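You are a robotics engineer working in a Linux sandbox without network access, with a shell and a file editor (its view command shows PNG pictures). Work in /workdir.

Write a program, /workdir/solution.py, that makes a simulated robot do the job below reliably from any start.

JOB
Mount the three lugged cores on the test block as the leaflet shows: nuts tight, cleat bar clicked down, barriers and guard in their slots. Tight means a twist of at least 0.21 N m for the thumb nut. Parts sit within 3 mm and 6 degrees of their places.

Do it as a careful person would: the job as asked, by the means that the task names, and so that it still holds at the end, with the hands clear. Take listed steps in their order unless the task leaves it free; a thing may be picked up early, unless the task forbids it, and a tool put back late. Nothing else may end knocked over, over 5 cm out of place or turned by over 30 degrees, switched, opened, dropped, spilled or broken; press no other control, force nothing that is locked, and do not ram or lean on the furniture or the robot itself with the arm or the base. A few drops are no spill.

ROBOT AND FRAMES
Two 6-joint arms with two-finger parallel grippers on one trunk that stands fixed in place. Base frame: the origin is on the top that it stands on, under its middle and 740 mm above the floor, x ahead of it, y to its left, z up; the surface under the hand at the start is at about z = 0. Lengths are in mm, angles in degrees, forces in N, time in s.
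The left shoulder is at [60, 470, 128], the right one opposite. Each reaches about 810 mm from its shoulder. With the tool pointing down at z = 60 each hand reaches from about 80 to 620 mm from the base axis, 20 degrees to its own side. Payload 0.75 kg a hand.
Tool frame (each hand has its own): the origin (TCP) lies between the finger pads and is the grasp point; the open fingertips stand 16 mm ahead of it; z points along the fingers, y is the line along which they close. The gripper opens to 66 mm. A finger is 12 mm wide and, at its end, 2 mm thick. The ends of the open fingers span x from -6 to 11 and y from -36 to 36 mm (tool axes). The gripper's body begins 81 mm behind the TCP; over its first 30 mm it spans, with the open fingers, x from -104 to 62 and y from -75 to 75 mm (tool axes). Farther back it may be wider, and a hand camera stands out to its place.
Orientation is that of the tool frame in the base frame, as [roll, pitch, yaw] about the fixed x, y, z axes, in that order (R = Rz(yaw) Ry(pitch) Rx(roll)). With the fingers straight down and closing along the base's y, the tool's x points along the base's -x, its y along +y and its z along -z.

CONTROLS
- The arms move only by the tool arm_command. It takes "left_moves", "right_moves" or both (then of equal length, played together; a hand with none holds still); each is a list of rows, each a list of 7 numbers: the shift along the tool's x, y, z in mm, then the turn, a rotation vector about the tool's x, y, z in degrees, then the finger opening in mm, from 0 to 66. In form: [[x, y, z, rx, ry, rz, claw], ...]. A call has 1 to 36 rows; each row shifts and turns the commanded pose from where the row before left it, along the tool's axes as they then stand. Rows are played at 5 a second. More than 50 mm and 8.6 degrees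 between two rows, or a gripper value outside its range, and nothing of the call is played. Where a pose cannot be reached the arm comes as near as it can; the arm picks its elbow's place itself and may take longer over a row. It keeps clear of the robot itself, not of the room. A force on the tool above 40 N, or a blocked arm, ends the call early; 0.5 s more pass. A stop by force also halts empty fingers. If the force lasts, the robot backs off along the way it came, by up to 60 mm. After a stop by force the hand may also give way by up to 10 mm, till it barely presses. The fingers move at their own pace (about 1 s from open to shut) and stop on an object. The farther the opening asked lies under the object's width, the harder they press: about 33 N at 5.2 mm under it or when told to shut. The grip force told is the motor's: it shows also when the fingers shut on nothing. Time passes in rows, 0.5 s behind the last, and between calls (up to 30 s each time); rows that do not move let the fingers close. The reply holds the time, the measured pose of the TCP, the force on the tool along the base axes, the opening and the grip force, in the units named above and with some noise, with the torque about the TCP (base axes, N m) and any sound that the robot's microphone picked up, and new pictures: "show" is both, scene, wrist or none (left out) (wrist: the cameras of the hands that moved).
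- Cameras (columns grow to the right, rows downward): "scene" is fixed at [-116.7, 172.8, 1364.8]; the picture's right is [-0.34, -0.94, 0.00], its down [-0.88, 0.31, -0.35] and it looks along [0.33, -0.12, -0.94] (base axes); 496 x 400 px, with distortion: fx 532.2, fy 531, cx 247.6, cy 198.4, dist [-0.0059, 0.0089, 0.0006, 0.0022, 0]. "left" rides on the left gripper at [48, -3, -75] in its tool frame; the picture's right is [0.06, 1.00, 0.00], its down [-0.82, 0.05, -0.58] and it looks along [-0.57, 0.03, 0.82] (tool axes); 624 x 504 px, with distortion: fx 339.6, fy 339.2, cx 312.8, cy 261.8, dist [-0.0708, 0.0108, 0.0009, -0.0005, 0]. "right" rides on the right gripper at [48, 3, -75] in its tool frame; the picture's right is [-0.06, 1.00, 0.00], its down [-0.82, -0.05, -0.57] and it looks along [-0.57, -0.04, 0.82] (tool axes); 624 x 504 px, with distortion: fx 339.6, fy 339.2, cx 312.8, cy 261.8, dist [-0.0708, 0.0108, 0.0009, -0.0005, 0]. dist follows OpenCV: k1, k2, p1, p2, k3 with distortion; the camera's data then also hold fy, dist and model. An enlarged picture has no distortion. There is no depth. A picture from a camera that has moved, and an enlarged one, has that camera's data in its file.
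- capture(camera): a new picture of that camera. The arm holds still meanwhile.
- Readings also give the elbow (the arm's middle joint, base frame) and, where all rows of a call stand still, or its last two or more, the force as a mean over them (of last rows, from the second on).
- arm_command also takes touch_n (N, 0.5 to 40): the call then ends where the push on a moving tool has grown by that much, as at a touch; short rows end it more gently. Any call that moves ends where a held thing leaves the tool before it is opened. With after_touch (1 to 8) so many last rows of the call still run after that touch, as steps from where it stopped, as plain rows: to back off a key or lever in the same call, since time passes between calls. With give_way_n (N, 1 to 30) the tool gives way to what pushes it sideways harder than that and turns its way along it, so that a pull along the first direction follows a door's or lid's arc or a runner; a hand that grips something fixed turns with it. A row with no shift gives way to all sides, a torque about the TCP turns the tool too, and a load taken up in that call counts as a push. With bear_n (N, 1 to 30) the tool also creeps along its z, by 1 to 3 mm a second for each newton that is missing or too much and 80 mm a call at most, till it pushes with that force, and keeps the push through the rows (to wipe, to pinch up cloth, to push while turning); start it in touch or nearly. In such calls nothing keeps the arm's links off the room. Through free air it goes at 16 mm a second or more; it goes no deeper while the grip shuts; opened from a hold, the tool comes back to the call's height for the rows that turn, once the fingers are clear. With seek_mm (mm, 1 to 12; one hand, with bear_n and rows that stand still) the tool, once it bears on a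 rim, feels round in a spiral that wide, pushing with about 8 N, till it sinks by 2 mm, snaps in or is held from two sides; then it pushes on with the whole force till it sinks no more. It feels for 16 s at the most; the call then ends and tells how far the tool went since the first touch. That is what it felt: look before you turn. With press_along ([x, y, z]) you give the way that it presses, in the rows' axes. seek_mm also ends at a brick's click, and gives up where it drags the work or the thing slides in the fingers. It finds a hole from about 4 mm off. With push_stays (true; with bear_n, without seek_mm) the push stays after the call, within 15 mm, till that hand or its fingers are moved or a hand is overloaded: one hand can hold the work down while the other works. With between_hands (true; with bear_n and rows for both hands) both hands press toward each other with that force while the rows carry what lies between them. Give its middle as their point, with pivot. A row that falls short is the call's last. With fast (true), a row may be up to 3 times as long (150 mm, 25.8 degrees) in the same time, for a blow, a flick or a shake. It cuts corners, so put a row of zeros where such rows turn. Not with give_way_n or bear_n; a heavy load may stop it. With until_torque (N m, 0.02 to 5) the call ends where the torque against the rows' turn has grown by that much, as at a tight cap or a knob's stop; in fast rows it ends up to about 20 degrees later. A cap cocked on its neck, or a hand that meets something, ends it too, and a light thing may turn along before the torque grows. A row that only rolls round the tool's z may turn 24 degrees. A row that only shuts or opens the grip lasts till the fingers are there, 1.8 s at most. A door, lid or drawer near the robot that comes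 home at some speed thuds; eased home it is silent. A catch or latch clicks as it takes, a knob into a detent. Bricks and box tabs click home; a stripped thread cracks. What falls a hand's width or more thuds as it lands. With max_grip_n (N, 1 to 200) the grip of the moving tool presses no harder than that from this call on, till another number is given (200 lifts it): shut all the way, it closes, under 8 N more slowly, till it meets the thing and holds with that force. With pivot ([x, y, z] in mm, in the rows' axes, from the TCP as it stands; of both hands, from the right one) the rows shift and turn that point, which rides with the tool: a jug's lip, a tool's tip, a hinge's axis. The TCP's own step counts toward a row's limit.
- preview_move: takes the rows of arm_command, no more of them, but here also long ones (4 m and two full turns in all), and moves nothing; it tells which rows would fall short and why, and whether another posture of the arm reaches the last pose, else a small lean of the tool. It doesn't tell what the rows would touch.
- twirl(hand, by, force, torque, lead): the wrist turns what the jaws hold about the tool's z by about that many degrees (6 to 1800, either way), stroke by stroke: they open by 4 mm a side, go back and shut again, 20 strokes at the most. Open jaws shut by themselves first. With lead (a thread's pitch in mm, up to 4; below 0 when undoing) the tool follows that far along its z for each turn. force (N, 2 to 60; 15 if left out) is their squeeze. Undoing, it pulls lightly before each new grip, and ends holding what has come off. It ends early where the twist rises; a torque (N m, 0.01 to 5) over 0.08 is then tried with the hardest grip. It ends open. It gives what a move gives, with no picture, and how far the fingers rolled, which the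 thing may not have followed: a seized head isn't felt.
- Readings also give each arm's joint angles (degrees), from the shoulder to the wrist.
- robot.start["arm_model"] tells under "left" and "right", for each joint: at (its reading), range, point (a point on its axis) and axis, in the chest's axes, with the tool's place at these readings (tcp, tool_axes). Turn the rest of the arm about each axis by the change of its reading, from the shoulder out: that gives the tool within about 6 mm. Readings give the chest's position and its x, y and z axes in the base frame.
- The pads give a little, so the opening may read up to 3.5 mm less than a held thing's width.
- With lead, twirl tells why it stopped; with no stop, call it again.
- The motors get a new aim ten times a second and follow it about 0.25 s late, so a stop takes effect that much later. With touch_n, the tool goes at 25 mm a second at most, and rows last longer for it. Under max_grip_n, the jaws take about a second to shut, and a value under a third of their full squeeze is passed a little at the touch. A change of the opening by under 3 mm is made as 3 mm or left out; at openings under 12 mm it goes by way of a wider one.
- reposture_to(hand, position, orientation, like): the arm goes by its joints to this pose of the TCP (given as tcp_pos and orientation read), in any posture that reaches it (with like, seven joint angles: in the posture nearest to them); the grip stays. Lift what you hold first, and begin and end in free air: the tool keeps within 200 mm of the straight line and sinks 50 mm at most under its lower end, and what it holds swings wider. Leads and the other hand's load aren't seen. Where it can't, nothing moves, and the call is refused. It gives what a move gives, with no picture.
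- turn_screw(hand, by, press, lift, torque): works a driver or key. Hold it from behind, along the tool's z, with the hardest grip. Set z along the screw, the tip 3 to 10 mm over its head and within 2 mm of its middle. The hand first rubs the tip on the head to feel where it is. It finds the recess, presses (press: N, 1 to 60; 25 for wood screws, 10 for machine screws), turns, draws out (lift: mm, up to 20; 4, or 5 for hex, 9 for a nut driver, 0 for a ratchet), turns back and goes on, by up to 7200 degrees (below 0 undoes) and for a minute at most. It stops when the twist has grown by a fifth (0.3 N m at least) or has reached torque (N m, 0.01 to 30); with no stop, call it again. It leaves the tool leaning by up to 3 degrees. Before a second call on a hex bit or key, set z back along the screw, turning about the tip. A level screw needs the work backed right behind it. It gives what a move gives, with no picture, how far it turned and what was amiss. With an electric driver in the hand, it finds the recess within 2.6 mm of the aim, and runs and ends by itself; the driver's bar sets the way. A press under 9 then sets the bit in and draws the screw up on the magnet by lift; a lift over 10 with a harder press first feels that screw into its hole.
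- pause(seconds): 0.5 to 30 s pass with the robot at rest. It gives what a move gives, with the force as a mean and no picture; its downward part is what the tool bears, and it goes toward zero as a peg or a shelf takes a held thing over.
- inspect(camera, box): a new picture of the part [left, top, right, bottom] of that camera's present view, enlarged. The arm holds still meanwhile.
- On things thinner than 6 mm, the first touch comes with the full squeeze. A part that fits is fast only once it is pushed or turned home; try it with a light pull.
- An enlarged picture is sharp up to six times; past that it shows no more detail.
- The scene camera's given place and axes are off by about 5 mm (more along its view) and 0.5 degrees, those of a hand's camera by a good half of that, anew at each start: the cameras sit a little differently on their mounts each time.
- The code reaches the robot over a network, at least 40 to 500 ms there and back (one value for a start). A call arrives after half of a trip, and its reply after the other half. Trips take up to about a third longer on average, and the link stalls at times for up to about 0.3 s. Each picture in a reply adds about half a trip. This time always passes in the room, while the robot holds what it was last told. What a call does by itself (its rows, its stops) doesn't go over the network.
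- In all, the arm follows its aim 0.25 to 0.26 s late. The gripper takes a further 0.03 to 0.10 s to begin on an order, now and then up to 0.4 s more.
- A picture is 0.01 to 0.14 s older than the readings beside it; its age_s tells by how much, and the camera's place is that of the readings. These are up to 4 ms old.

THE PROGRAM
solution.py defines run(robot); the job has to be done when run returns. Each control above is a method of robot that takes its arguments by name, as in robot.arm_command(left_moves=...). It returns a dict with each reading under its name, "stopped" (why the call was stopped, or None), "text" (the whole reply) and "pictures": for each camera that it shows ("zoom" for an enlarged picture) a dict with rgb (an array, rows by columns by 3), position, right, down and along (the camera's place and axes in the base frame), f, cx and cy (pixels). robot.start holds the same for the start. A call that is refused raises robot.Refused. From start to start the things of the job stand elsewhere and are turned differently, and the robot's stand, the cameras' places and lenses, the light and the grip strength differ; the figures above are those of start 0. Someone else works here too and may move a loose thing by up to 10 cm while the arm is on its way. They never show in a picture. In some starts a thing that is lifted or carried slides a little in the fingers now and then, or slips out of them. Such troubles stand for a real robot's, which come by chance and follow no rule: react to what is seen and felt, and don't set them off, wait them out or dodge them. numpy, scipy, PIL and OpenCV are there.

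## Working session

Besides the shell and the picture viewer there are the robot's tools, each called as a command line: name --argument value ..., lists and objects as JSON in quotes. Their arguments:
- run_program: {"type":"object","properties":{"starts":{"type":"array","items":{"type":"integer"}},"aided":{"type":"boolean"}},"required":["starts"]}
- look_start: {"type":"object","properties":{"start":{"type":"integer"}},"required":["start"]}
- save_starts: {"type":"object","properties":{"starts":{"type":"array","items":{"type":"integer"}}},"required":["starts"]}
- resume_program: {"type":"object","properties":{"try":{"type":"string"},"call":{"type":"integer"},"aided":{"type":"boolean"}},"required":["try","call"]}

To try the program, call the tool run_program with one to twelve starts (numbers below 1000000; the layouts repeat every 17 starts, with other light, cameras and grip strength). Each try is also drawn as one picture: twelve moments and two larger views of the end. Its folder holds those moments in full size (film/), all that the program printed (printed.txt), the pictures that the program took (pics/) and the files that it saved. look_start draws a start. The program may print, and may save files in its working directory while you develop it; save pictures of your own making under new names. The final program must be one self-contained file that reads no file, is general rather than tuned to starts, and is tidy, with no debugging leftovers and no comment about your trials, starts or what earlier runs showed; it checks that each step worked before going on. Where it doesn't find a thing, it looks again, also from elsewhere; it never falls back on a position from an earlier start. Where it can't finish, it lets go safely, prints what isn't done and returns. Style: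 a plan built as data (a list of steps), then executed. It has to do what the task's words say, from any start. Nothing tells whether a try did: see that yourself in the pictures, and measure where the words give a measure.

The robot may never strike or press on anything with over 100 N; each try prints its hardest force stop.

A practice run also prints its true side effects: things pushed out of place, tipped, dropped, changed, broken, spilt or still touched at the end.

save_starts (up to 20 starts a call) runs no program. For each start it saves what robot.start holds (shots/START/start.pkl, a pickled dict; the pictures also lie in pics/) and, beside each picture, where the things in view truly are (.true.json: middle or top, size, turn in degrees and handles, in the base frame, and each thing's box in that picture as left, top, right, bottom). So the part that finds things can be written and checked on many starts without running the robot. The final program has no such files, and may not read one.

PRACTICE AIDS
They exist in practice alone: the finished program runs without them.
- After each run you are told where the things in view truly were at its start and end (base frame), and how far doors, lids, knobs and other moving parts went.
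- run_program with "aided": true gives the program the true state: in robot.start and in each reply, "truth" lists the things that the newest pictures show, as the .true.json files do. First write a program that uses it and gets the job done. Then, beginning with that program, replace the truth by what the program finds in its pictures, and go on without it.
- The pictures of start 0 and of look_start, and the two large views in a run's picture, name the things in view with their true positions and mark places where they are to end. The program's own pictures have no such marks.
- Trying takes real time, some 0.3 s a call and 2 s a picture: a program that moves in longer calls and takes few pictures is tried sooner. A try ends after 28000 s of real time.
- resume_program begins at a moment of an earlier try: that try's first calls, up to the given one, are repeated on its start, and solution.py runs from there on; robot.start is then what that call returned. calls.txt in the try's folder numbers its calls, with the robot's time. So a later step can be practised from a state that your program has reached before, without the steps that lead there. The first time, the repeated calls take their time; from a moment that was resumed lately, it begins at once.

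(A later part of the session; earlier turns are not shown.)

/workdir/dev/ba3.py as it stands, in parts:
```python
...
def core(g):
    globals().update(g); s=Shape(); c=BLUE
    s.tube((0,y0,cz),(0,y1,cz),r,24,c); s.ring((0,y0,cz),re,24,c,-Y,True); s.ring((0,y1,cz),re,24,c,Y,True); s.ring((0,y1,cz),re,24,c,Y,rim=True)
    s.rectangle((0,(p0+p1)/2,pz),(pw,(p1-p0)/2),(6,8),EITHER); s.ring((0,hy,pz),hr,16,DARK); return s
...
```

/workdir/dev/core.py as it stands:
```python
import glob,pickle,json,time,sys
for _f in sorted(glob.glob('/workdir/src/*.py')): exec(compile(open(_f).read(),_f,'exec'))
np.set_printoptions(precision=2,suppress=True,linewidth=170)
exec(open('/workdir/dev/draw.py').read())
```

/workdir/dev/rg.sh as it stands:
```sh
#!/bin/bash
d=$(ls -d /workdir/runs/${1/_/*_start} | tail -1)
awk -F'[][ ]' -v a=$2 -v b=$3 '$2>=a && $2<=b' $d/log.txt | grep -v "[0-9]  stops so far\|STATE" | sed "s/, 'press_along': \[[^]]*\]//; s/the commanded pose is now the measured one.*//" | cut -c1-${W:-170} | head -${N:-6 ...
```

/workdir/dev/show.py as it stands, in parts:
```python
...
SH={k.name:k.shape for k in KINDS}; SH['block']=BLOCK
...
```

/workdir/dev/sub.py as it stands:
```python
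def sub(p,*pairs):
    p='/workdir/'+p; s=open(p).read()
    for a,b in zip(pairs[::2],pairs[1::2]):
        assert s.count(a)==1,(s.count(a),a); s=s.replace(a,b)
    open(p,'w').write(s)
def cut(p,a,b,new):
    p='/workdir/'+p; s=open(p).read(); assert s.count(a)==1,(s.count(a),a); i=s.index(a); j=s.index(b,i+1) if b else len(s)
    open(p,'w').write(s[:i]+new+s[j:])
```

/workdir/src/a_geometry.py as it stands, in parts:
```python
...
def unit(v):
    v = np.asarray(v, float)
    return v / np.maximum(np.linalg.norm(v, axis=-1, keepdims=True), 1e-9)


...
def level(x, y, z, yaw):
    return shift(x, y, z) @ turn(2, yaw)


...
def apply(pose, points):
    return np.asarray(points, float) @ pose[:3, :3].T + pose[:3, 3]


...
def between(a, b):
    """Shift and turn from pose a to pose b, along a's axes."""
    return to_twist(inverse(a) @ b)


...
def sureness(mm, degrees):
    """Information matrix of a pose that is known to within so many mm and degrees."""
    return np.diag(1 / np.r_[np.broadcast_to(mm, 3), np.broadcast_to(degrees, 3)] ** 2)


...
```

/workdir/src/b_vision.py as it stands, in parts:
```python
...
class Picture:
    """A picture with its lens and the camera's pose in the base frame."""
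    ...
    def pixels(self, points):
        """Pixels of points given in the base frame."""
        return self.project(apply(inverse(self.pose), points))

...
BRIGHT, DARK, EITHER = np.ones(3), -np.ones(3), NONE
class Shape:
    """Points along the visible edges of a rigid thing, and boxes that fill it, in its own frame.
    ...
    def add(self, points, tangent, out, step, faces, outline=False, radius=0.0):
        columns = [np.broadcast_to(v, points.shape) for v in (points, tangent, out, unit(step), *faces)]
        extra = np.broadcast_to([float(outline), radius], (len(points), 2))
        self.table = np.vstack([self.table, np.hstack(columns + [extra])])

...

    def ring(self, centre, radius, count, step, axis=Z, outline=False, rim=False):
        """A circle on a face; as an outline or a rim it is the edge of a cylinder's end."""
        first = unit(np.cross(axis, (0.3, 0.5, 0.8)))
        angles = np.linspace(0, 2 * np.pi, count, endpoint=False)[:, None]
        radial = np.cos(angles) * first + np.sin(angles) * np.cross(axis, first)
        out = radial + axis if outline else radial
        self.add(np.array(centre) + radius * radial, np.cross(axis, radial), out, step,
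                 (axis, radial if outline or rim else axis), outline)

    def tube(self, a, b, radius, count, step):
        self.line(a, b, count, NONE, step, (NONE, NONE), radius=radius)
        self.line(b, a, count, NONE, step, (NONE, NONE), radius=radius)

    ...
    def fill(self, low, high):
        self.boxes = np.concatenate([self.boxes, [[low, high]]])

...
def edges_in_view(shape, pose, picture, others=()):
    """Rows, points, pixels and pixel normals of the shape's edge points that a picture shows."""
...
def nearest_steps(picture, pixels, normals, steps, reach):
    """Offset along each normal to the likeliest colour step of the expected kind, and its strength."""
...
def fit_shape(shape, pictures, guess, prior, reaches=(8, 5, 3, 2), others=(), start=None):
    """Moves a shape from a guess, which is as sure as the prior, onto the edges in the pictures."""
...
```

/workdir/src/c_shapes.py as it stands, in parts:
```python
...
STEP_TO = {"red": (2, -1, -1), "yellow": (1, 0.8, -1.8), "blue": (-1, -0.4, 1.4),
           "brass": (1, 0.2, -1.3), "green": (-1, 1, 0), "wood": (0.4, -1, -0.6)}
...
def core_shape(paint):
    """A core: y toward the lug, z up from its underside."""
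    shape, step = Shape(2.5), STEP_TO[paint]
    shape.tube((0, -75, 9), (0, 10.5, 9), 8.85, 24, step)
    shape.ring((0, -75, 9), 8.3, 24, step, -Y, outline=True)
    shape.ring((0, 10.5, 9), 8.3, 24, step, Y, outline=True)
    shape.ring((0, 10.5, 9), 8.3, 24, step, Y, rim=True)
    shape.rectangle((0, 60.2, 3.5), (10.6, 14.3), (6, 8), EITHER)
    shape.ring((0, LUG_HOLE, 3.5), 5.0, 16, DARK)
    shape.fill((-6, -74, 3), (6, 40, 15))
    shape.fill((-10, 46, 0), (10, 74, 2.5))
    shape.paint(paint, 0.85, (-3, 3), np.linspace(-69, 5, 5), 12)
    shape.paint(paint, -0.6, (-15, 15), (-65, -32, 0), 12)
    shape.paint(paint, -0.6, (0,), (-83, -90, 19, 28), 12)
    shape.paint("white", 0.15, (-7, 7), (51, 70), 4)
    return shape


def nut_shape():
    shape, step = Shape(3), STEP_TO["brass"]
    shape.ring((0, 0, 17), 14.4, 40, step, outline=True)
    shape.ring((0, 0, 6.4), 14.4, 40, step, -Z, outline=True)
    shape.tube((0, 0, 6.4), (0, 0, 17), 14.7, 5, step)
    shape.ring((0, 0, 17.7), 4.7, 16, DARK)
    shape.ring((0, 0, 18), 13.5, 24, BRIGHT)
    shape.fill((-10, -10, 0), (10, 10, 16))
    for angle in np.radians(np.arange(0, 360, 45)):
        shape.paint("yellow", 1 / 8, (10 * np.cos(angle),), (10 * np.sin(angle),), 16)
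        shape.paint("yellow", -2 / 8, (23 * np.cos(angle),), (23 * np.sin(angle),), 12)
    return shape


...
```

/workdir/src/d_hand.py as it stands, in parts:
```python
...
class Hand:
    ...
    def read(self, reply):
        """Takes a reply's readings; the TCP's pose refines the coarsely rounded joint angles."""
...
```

View /workdir/v/a.png

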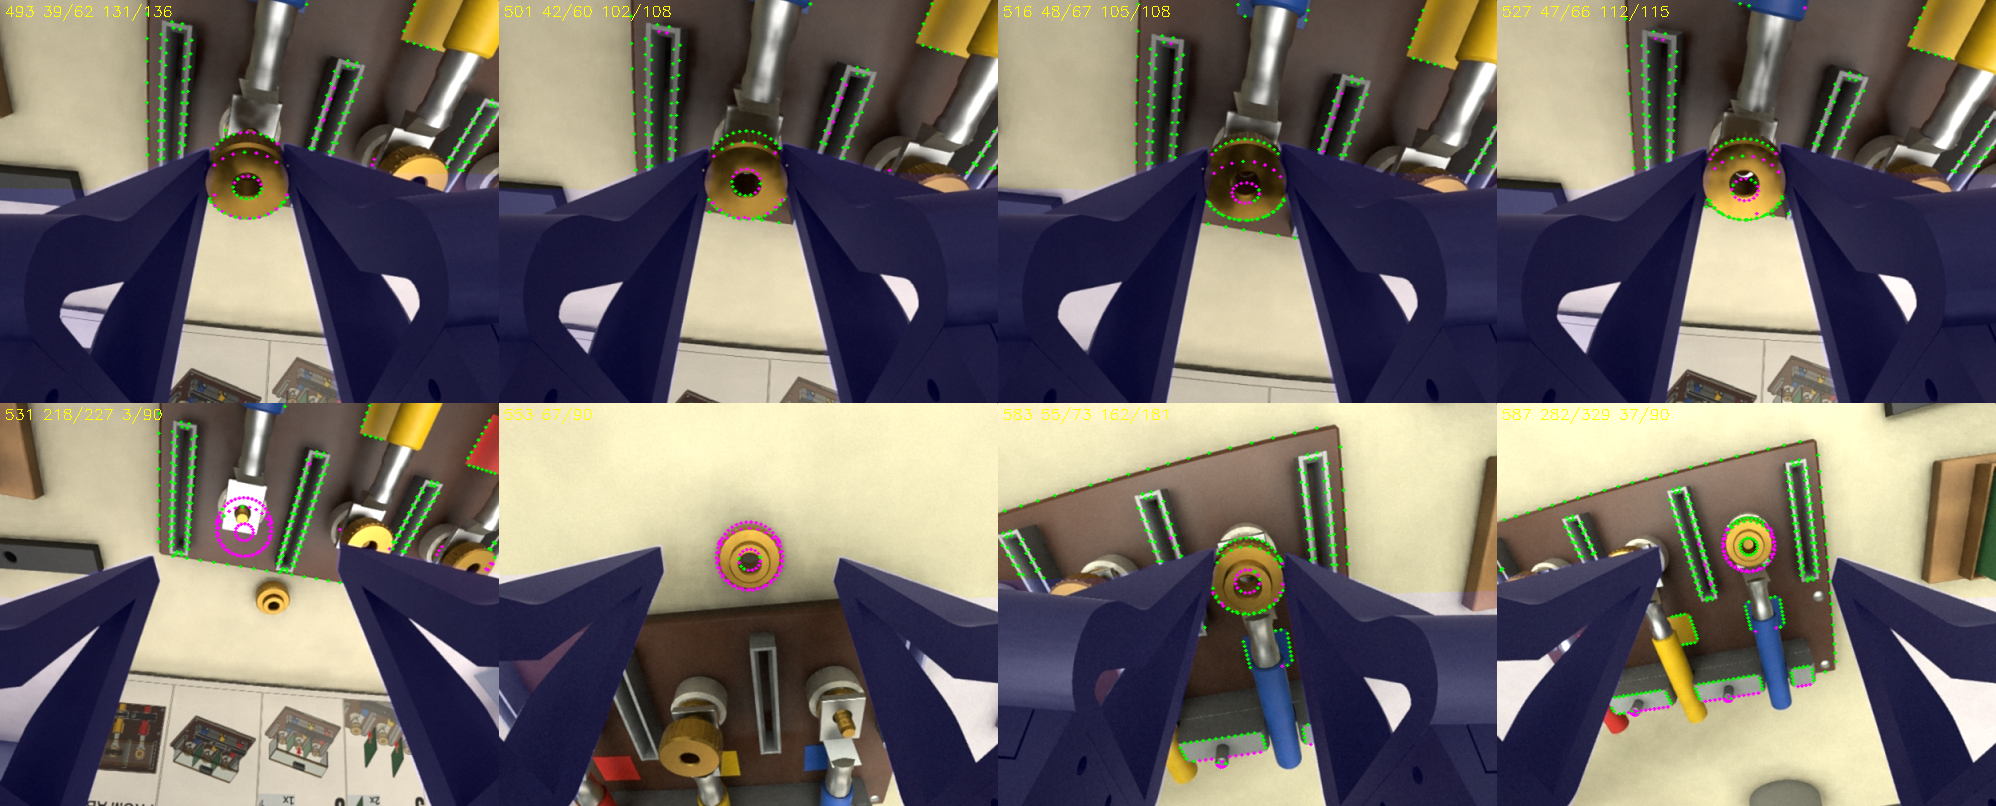

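```bash
cd /workdir; dev/rg.sh 033_8 117 235 | grep -v "hold\|part (" ; dev/rg.sh 033_5 154 168;  W=420 dev/rg.sh 033_5 305 322
```

```text
[117 294]  CHECK yellow core (-0.1 -0.1 0.1 0.1 -0.2 0.1) 62 77
[117 294] STEP blue core on its stud
[119 300] PICK blue core left grasp (-0.0 -2.9 20.4 -116.4 116.4 20.5) cost 0.5 2.0 open 40 40 (334.4 270.1 -0.3 | -95.0 t0.5) -> (309.5 -74.1 32.0 | -90.2 t0.0) 
[126 319]  settled 2 el 133 (-0.5 0.3 -1.1) (-0.0 0.5 0.0)
[128 323]  lowered -0.2 True F [1.7, -1.9, 4.3]
[134 336]    block (-0.7 1.3 0.2 -0.1 0.3 0.0) 177 184 part off (0.2 -1.3 55.1 1.8 -0.6 -0.0)
[136 339]    block (-0.4 1.2 0.3 -0.2 0.3 0.1) 104 125 part off (-0.7 -3.0 31.7 -2.1 0.3 0.7)
[138 341]    block (-0.5 1.0 -0.1 -0.2 0.3 0.1) 91 102 part off (0.1 -0.6 20.5 -0.0 0.2 -0.0)
[144 353]  settled 6 el 37 (-0.0 -0.2 1.0) (-0.2 -0.3 0.5)
[147 358]  lowered 9.1 True F [0.5, -10.0, 14.0]
[148 358]    block (-0.9 1.3 0.3 -0.1 0.2 0.2) 75 96 part off (1.2 -2.7 9.9 6.4 -0.7 -0.3)
[148 358]  GO_IN False (1.2 -2.7 9.9 6.4 -0.7 -0.3) F [0.5, -10.0, 14.0]
[151 364]    block (-0.6 1.3 0.2 -0.0 0.3 0.0) 111 113 part off (-2.1 1.4 28.7 -0.3 0.5 0.4)
[153 366]    block (-0.4 1.1 0.1 -0.1 0.2 0.0) 94 100 part off (0.7 -0.5 23.7 0.0 -0.3 0.2)
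[159 378]  settled 6 el 25 (-0.7 -0.3 -0.2) (-0.7 0.1 0.4)
[163 383]  lowered 11.0 True F [5.0, -17.4, 10.4]
[164 383]    block (-0.8 1.6 0.1 -0.0 0.2 0.1) 78 93 part off (0.9 4.6 7.6 7.3 -0.3 -1.4)
[164 383]  GO_IN False (0.9 4.6 7.6 7.3 -0.3 -1.4) F [5.0, -17.4, 10.4]
[168 400]    block  63 74 part off (-1.4 0.4 56.0 -0.1 0.2 0.1)
[170 403]    block  56 74 part off (1.1 0.2 13.3 0.0 0.1 -0.2)
[172 405]    block  61 74 part off (0.5 0.2 4.2 0.0 -0.0 -0.3)
[175 412]  settled 3 el 124 (-0.4 0.1 -0.3) (0.0 0.2 0.1)
[177 414]  lowered 2.1 True F [-0.7, -0.6, 12.9]
[178 414]    block  66 75 part off (0.7 1.0 1.6 0.2 -0.3 -0.1)
[178 414]  GO_IN True (0.7 1.0 1.6 0.2 -0.3 -0.1) F [-0.7, -0.6, 12.9]
[180 421] TROUBLE in mount : the left arm can't reach that far
[180 421] STEP blue core on its stud
[182 425] PICK blue core left grasp (-0.0 -2.9 20.4 -116.4 116.4 20.5) cost 1.0 2.5 open 40 40 (335.3 269.3 1.4 | -95.1 t0.7) -> (309.5 -74.1 32.0 | -90.2 t0.0) 
[189 444]  settled 2 el 132 (-0.3 0.4 -0.4) (-0.2 0.1 0.1)
[190 446]  lowered 0.3 True F [1.8, -1.8, 4.5]
[196 460]    block (-0.8 0.8 0.2 -0.1 0.3 0.1) 180 189 part off (0.4 -0.4 56.8 1.4 -0.4 0.2)
[198 462]    block (-0.7 1.0 0.1 -0.1 0.3 0.1) 99 127 part off (-0.1 1.2 30.7 -1.1 0.0 0.2)
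[200 464]    block (-0.7 1.0 0.0 -0.1 0.3 0.1) 95 107 part off (0.0 -3.4 22.6 -0.9 0.2 -0.1)
[203 470]  settled 3 el 38 (-0.3 -0.1 -1.3) (-0.0 -0.2 0.0)
[206 476]  lowered 9.6 True F [2.8, -11.1, 15.1]
[207 476]    block (-0.6 1.3 0.0 -0.1 0.3 0.1) 76 92 part off (1.4 5.2 7.5 7.5 -1.1 -0.9)
[207 476]  GO_IN False (1.4 5.2 7.5 7.5 -1.1 -0.9) F [2.8, -11.1, 15.1]
[210 482]    block (-0.4 1.3 0.0 -0.1 0.2 0.0) 101 115 part off (-2.3 0.0 22.0 -0.3 0.9 0.5)
[154 346]  CHECK blue core (-0.3 1.1 -0.1 0.2 -0.2 -0.1) 61 74
[154 346] STEP thumb nut tight on the red core
[156 352] PICK thumb nut left grasp (-6.5 0.0 21.0 0.0 139.0 0.0) cost 2.4 1.0 open 51 51 (108.7 -93.1 -0.7 | -129.5 t0.1) -> (325.8 224.4 43.0 | -165.2 t0.0) 
[158 378] TROUBLE in sight_part : the thumb nut is no longer where it was
[159 381] STEP thumb nut tight on the red core
[163 393] spot thumb nut (108.7 -93.1 -0.7 | 5.5 t0.1) -> (108.9 -93.3 -0.6 | 4.8 t0.1) [(78, 90)]
[163 393] PICK thumb nut left grasp (-6.0 0.0 21.3 0.0 142.0 0.0) cost 2.5 0.9 open 51 51 (108.9 -93.3 -0.6 | -130.2 t0.1) -> (325.8 224.4 43.0 | -0.2 t0.0) 
[166 424] TROUBLE in sight_part : the thumb nut is no longer where it was
[167 428] STEP thumb nut tight on the red core
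[308 885]  settled 6 el 56 (-0.0 -0.2 -1.2) (-0.0 0.3 -0.2)
[310 889]  lowered 1.6 True F [1.7, -2.9, 3.1]
[314 895]  hold (-0.0 -0.0 0.2 -0.1 -1.0 0.3) px 0.7 46 61 w 26.0
[315 899]   arm_command left  16 STOP stopped in row 12 (left hand): the held thing left the tool; 
[315 899] TROUBLE in move : the thumb nut slipped out of the fingers
[317 904] STEP thumb nut tight on the yellow core
[321 914] spot thumb nut (418.7 84.0 0.0 | -2.0 t0.0) -> (415.0 86.6 -0.5 | -3.1 t0.2) [(80, 90)]
[321 914] PICK thumb nut left grasp (1.0 0.0 23.0 0.0 180.0 0.0) cost 0.0 0.0 open 51 51 (415.0 86.6 -0.5 | -3.1 t0.2) -> (325.5 149.4 43.0 | -15.2 t0.0) 
```

```bash
cd /workdir; grep "^\[315 " runs/033_start5/log.txt | head -1 | cut -c1-700; dev/rg.sh 033_5 266 304 | grep PICK; dev/rg.sh 033_8 210 235 | grep -v "hold\|part (";  cd dev; python3 show.py 033_5 158 166 n=2 s=0.8 && cp ../v/a.png ../v/b.png; python3 show.py 033_8 138 148 164 207 n=4 s=0.8; python3 -c "
import cv2,numpy as np
a=cv2.imread('/workdir/v/a.png');b=cv2.imread('/workdir/v/b.png');b=np.hstack([b,np.zeros((b.shape[0],a.shape[1]-b.shape[1],3),np.uint8)]);cv2.imwrite('/workdir/v/a.png',np.vstack([a,b]))"
```

```text
[315 899]   arm_command left  16 STOP stopped in row 12 (left hand): the held thing left the tool; the commanded pose is now the measured one stopped in row 12 (left hand): the held thing left the tool; the commanded pose is now the measured one F [-5.0, 5.4, -1.9] T [-0.08, -0.14, 0.01] w 0.0
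[268 783] PICK thumb nut right grasp (1.0 0.0 23.0 0.0 180.0 0.0) cost 0.1 0.0 open 51 51 (179.2 -144.8 -0.5 | 35.7 t0.2) -> (370.0 -40.0 0.0 | 60.0 t0.0) RELAY
[296 857] PICK thumb nut left grasp (-1.7 0.0 22.9 0.0 166.0 0.0) cost 0.5 0.3 open 51 51 (370.0 -39.1 -0.8 | -75.2 t0.3) -> (325.5 149.4 43.0 | -15.2 t0.0) 
[210 482]    block (-0.4 1.3 0.0 -0.1 0.2 0.0) 101 115 part off (-2.3 0.0 22.0 -0.3 0.9 0.5)
[212 484]    block (-0.6 1.3 0.0 -0.1 0.3 0.0) 96 103 part off (0.5 0.9 22.8 0.1 -0.1 -0.1)
[227 512]  settled 15 el 24 (0.0 -0.8 0.4) (-0.5 0.2 0.4)
[230 517]  lowered 1.8 True F [7.3, -24.0, 2.7]
[231 517]    block (-0.6 1.4 0.1 -0.0 0.2 0.1) 74 102 part off (-0.3 -0.6 1.2 -0.5 1.1 -0.5)
[231 517]  GO_IN True (-0.3 -0.6 1.2 -0.5 1.1 -0.5) F [7.3, -24.0, 2.7]
[235 524]  CHECK blue core (-0.4 -0.5 0.6 0.1 0.5 -0.3) 59 71
[235 524] STEP thumb nut tight on the red core
```

View /workdir/v/a.png

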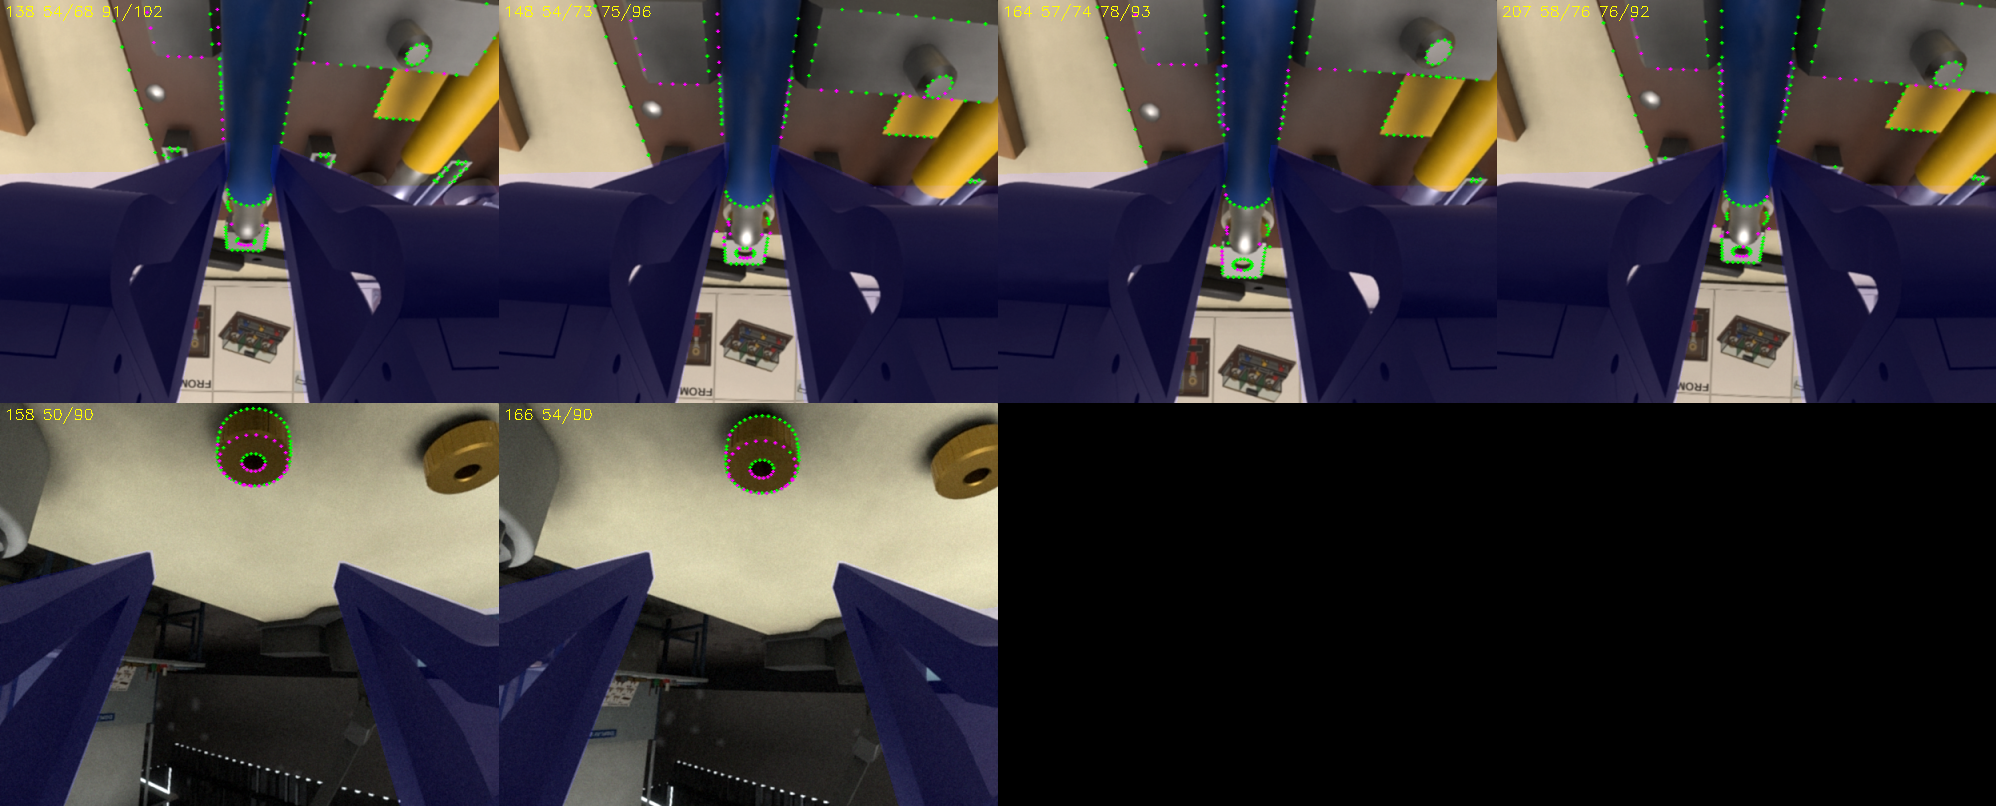

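```bash
cd /workdir/dev; cat show.py draw.py; cat > /tmp/n.py <<'E'
exec(open('/workdir/dev/core.py').read())
def load(run,n):
    d=pickle.load(open(f'/workdir/runs/{run}/p/{n}.pkl','rb')); im=cv2.imdecode(d['jpg'],1); return im
T=[]
for run,n in [('033_start5',158),('033_start2',493),('033_start2',501),('033_start2',516),('033_start2',527),('033_start2',301),('033_start2',307),('033_start2',481),('033_start2',553),('033_start2',572),('033_start5',314),('033_start2',283)]:
    fits=[f for f in pickle.load(open(f'/workdir/runs/{run}/fits.pkl','rb')) if f[0]==n and f[1]=='thumb nut']
    d=pickle.load(open(f'/workdir/runs/{run}/p/{n}.pkl','rb')); im=cv2.imdecode(d['jpg'],1)
    p=Picture({**d['data'],'rgb':im}); p.pose=d['pose']; u,v=p.pixels(apply(fits[0][2],[0,0,10])).astype(int)
    u=np.clip(u,75,549);v=np.clip(v,75,429)
    T.append(cv2.resize(im[v-75:v+75,u-75:u+75,::-1],None,fx=3,fy=3,interpolation=cv2.INTER_CUBIC))
cv2.imwrite('/workdir/v/a.png',np.vstack([np.hstack(T[i:i+4]) for i in (0,4,8)]))
E
python3 /tmp/n.py
```

```text
from core import *
SH={k.name:k.shape for k in KINDS}; SH['block']=BLOCK
def load(run,n):
    d=pickle.load(open(f'{run}/p/{n}.pkl','rb')); p=Picture({**d['data'],'rgb':cv2.imdecode(d['jpg'],1)},d['table']); p.pose=d['pose']; p.hidden=cv2.imdecode(d['hidden'],0); p.d=d; return p
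def rundir(r): return sorted(glob.glob(f'/workdir/runs/{r}'.replace('_','*_start')))[-1] if '_' in r else r
if __name__=='__main__':
    # show.py 014_0 52 54 ... [raw] [crop=x0,y0,x1,y1] [n=3]
    import os; os.system('rm -f /workdir/v/a.png'); ims=[]; opt=dict(a.split('=') for a in sys.argv if '=' in a)
    for a in sys.argv[1:]:
        if '=' in a: continue
        if '_' in a: run=rundir(a); F=pickle.load(open(run+'/fits.pkl','rb')); continue
        p=load(run,int(a)); best={}
        for f in F:
            if f[0]==int(a) and f[1] in SH and (f[1] not in best or f[5]>=best[f[1]][5]): best[f[1]]=f
        s=float(opt.get('s',1)); im=draw(p,[] if 'raw' in opt else [(SH[f[1]],f[3],[(SH[o],T) for o,T in f[6] if o in SH]) for f in best.values()],s,gain=float(opt.get('gain',1.2)))
        if 'crop' in opt: x0,y0,x1,y1=[int(int(v)*s) for v in opt['crop'].split(',')]; im=im[y0:y1,x0:x1].copy()
        cv2.putText(im,a+' '+' '.join(f'{f[5]}/{f[4]}' for f in best.values()),(4,16),0,.5,(0,255,255),1); ims.append(im)
    n=int(opt.get('n',min(3,len(ims)))); z=float(opt.get('z',1)); sheet(ims,n,(int(ims[0].shape[1]*z),int(ims[0].shape[0]*z)))
def draw(pic,items,s=1,others=(),crop=None,gain=1):
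    im=np.clip(pic.image[:,:,::-1]*gain,0,255); im[pic.hidden>0]+=(40,0,0)
    im=cv2.resize(np.clip(im,0,255).astype(np.uint8),None,fx=s,fy=s,interpolation=cv2.INTER_CUBIC if s>=1 else cv2.INTER_AREA)
    for shape,pose,*o in items:
        rows,P,uv,n=edges_in_view(shape,pose,pic,o[0] if o else others)
        if not len(rows): continue
        off,q=nearest_steps(pic,uv,n,shape.table[rows,9:12],3)
        for u,o,k in zip(uv,off,q): cv2.circle(im,tuple(np.round(((u+.5)*s-.5)*16).astype(int)),18,(0,255,0) if k>0 and abs(o)<1.1*max(1,pic.focal[0]/600) else (255,0,255),-1,cv2.LINE_AA,4)
    return im
def sheet(ims,n,size,name='a'):
    ims=[cv2.resize(i,size,interpolation=cv2.INTER_AREA) for i in ims]
    while len(ims)%n: ims.append(ims[0]*0)
    cv2.imwrite(f'/workdir/v/{name}.png',np.vstack([np.hstack(ims[i:i+n]) for i in range(0,len(ims),n)]))
```

View /workdir/v/a.png

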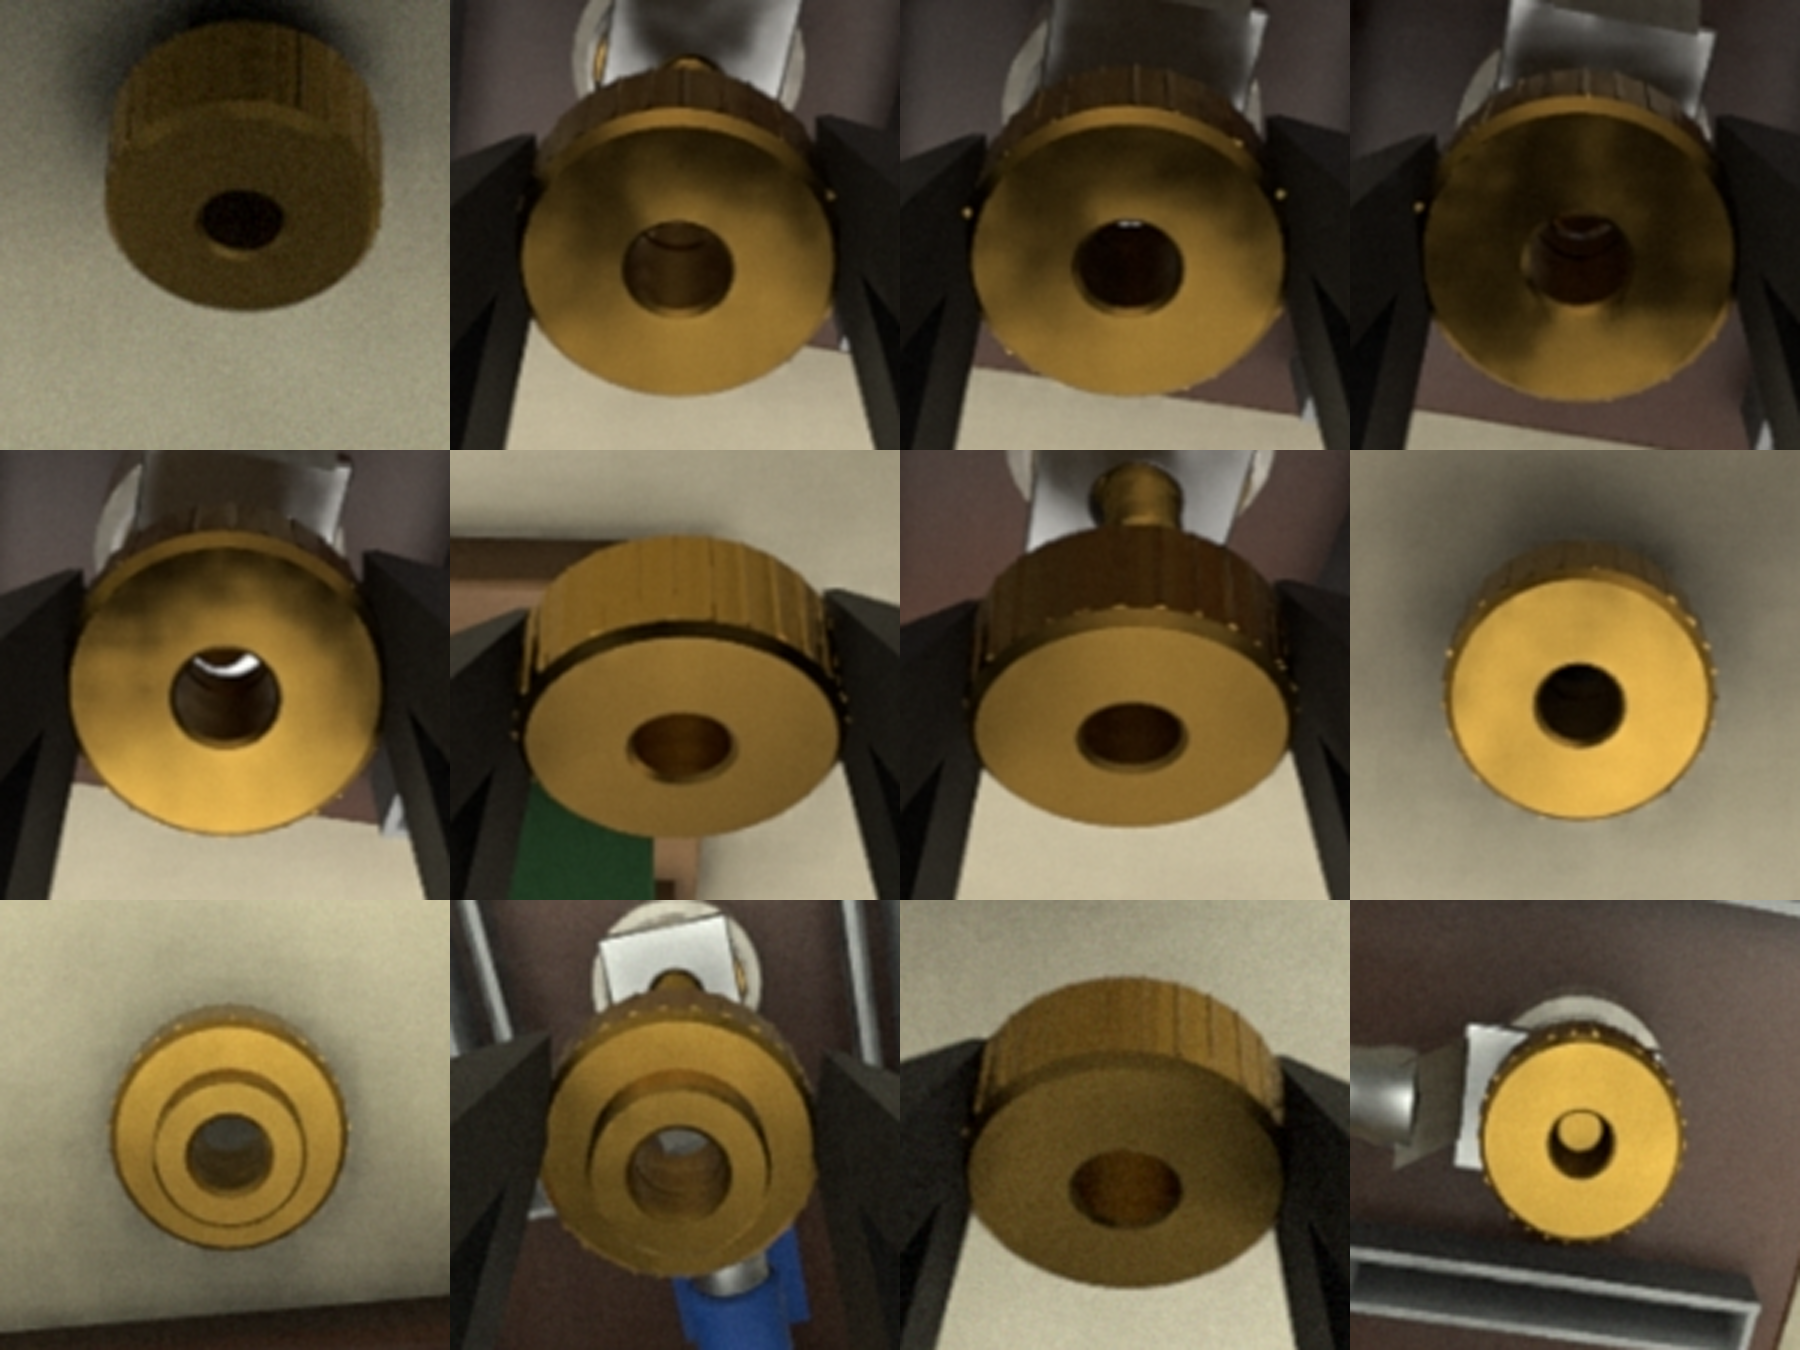

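```bash
cd /workdir/dev; cat > /tmp/e.py <<'E'
exec(open('/workdir/dev/sub.py').read())
cut('src/b_vision.py','    def ring(self','    def tube(self','''    def ring(self, centre, radius, count, step, axis=Z, slopes=(0, 0), outline=False):
        """A circle where two faces meet, whose normals lean outward from the axis by so many degrees."""
        first = unit(np.cross(axis, (0.3, 0.5, 0.8)))
        angles = np.linspace(0, 2 * np.pi, count, endpoint=False)[:, None]
        radial = np.cos(angles) * first + np.sin(angles) * np.cross(axis, first)
        faces = [np.cos(slope) * axis + np.sin(slope) * radial for slope in np.radians(slopes)]
        self.add(np.array(centre) + radius * radial, np.cross(axis, radial), sum(faces) if outline else radial,
                 step, faces, outline)

''')
sub('src/c_shapes.py','24, step, -Y, outline=True)','24, step, -Y, (0, 90), outline=True)','24, step, Y, outline=True)','24, step, Y, (0, 90), outline=True)','24, step, Y, rim=True)','24, step, Y, (0, 90))',
'40, step, outline=True)','40, step, Z, (0, 90), outline=True)','40, step, -Z, outline=True)','40, step, -Z, (0, 90), outline=True)')
E
python3 /tmp/e.py; grep -n "rim=\|outline=True" ../src/*.py | grep -v "(0, 90)"
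cat > nut3.py <<'E'
from show import *
import os
def mk(r1=13.5,z1=18,r2=14.5,z2=17,r3=14.4,z3=6.4,rh=4.7,zh=17.7,rt=14.7,step=STEP_TO['brass']):
    s=Shape(3)
    s.ring((0,0,z1),r1,40,step,Z,(0,45),True); s.ring((0,0,z2),r2,40,step,Z,(45,90),True); s.ring((0,0,z3),r3,40,step,-Z,(0,90),True)
    s.tube((0,0,z3),(0,0,z2),rt,5,step); s.ring((0,0,zh),rh,16,DARK); s.fill((-10,-10,0),(10,10,16)); return s
D=[]
for run in glob.glob('/workdir/runs/033_start*')+glob.glob('/workdir/runs/023_start*'):
    seen=set()
    for f in pickle.load(open(run+'/fits.pkl','rb')):
        if f[1]=='thumb nut' and f[0] not in seen and f[5]>.5*f[4]>0 and os.path.exists(f'{run}/p/{f[0]}.pkl') and not (run.endswith('033_start2') and f[0]>490):
            seen.add(f[0]); p=load(run,f[0]); D.append((run[-10:],f[0],p,f[3],[(SH[o],T) for o,T in f[6] if o in SH],p.d['width']<35))
print(len(D),sum(d[5] for d in D))
def ev(s,D=D):
    F=[fit_shape(s,[p],T,sureness(1.5,.7),(3,2),o) for _,_,p,T,o,_ in D]; return F
if __name__=='__main__':
    h=np.array([d[5] for d in D])
    def rep(n,s): F=ev(s); sh=np.array([f.share for f in F]); print(n,'held %.3f min %.2f free %.3f min %.2f'%(sh[h].mean(),sh[h].min(),sh[~h].mean(),sh[~h].min()),flush=True)
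    rep('old',NUT.shape); rep('new',mk())
    for k,vs in dict(r1=(13.2,13.8),r2=(14.3,14.8),z2=(16.6,17.3),r3=(14.1,14.7),z3=(6,6.8),rh=(4.4,5),zh=(17.3,18),rt=(14.4,15),step=[(1,0,-1.1),(1,.2,-1.6),(1,.3,-1.9)]).items():
        for v in vs: rep(f'{k}={v}',mk(**{k:v}))
E
time python3 nut3.py
```

```text
206 101
old held 0.744 min 0.56 free 0.867 min 0.54
new held 0.777 min 0.59 free 0.870 min 0.62
r1=13.2 held 0.792 min 0.59 free 0.870 min 0.62
r1=13.8 held 0.773 min 0.59 free 0.871 min 0.62
r2=14.3 held 0.849 min 0.61 free 0.871 min 0.65
r2=14.8 held 0.766 min 0.56 free 0.830 min 0.47
z2=16.6 held 0.867 min 0.59 free 0.870 min 0.67
z2=17.3 held 0.773 min 0.57 free 0.859 min 0.64
r3=14.1 held 0.770 min 0.53 free 0.845 min 0.61
r3=14.7 held 0.780 min 0.59 free 0.874 min 0.62
z3=6 held 0.778 min 0.59 free 0.873 min 0.62
z3=6.8 held 0.776 min 0.50 free 0.865 min 0.62
rh=4.4 held 0.789 min 0.52 free 0.787 min 0.56
rh=5 held 0.914 min 0.56 free 0.880 min 0.62
zh=17.3 held 0.786 min 0.58 free 0.856 min 0.62
zh=18 held 0.867 min 0.61 free 0.872 min 0.62
rt=14.4 held 0.778 min 0.59 free 0.887 min 0.68
rt=15 held 0.773 min 0.59 free 0.827 min 0.60
step=(1, 0, -1.1) held 0.784 min 0.59 free 0.883 min 0.62
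step=(1, 0.2, -1.6) held 0.828 min 0.64 free 0.949 min 0.55
step=(1, 0.3, -1.9) held 0.832 min 0.64 free 0.951 min 0.43
real	0m22.490s
user	0m21.523s
sys	0m0.978s
```

```bash
cd /workdir/dev; cat > nut4.py <<'E'
from nut3 import *
def score(s,detail=False):
    out=[];zs=[]
    for _,_,p,T,o,held in D:
        if not held and abs(T[2,3])<2.5: T=level(T[0,3],T[1,3],0,0); pr=sureness((2,2,.4),.4)
        else: pr=sureness(1.5,1.5)
        f=fit_shape(s,[p],T,pr,(3,2),o); rows,P,uv,n=edges_in_view(s,f.pose,p,o); off,q=nearest_steps(p,uv,n,s.table[rows,9:12],2.5)
        out.append((np.mean((q>0)*np.exp(-(off/.9)**2)),f.share,held)); zs.append(between(T,f.pose))
    out=np.array(out); h=out[:,2]>0
    if detail: print('share held',np.percentile(out[h,1],[0,5,50]),'free',np.percentile(out[~h,1],[0,5,50]),np.mean(np.array(zs)[~h],0))
    return out[:,0].mean()
P=dict(r1=13.4,r2=14.4,z2=16.8,r3=14.6,z3=6.2,rh=4.9,rt=14.5,zh=17.9,sb=-1.55,sg=.2)
def M(P): Q=dict(P); sb=Q.pop('sb'); sg=Q.pop('sg'); return mk(**Q,step=(1,sg,sb))
best=score(M(P))
for d in (.2,.2,.1):
    for k in P:
        for sg in (1,-1):
            Q=dict(P); Q[k]=round(Q[k]+sg*d,2); v=score(M(Q))
            if v>best+.001: best,P=v,Q; break
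    print(P,round(best,3),flush=True)
score(M(P),1)
E
time python3 nut4.py
```

```text
206 101
{'r1': 13.2, 'r2': 14.4, 'z2': 16.8, 'r3': 14.4, 'z3': 6.4, 'rh': 4.9, 'rt': 14.5, 'zh': 17.7, 'sb': -1.55, 'sg': 0.2} 0.882
{'r1': 13.2, 'r2': 14.4, 'z2': 16.8, 'r3': 14.4, 'z3': 6.4, 'rh': 4.9, 'rt': 14.5, 'zh': 17.7, 'sb': -1.55, 'sg': 0.2} 0.882
{'r1': 13.2, 'r2': 14.4, 'z2': 16.8, 'r3': 14.4, 'z3': 6.4, 'rh': 4.9, 'rt': 14.4, 'zh': 17.8, 'sb': -1.55, 'sg': 0.2} 0.885
share held [0.73 0.84 0.98] free [0.7  0.89 0.97] [-0.02 -0.01  0.12  0.02 -0.01  0.  ]
real	1m11.149s
user	1m10.673s
sys	0m0.616s
```

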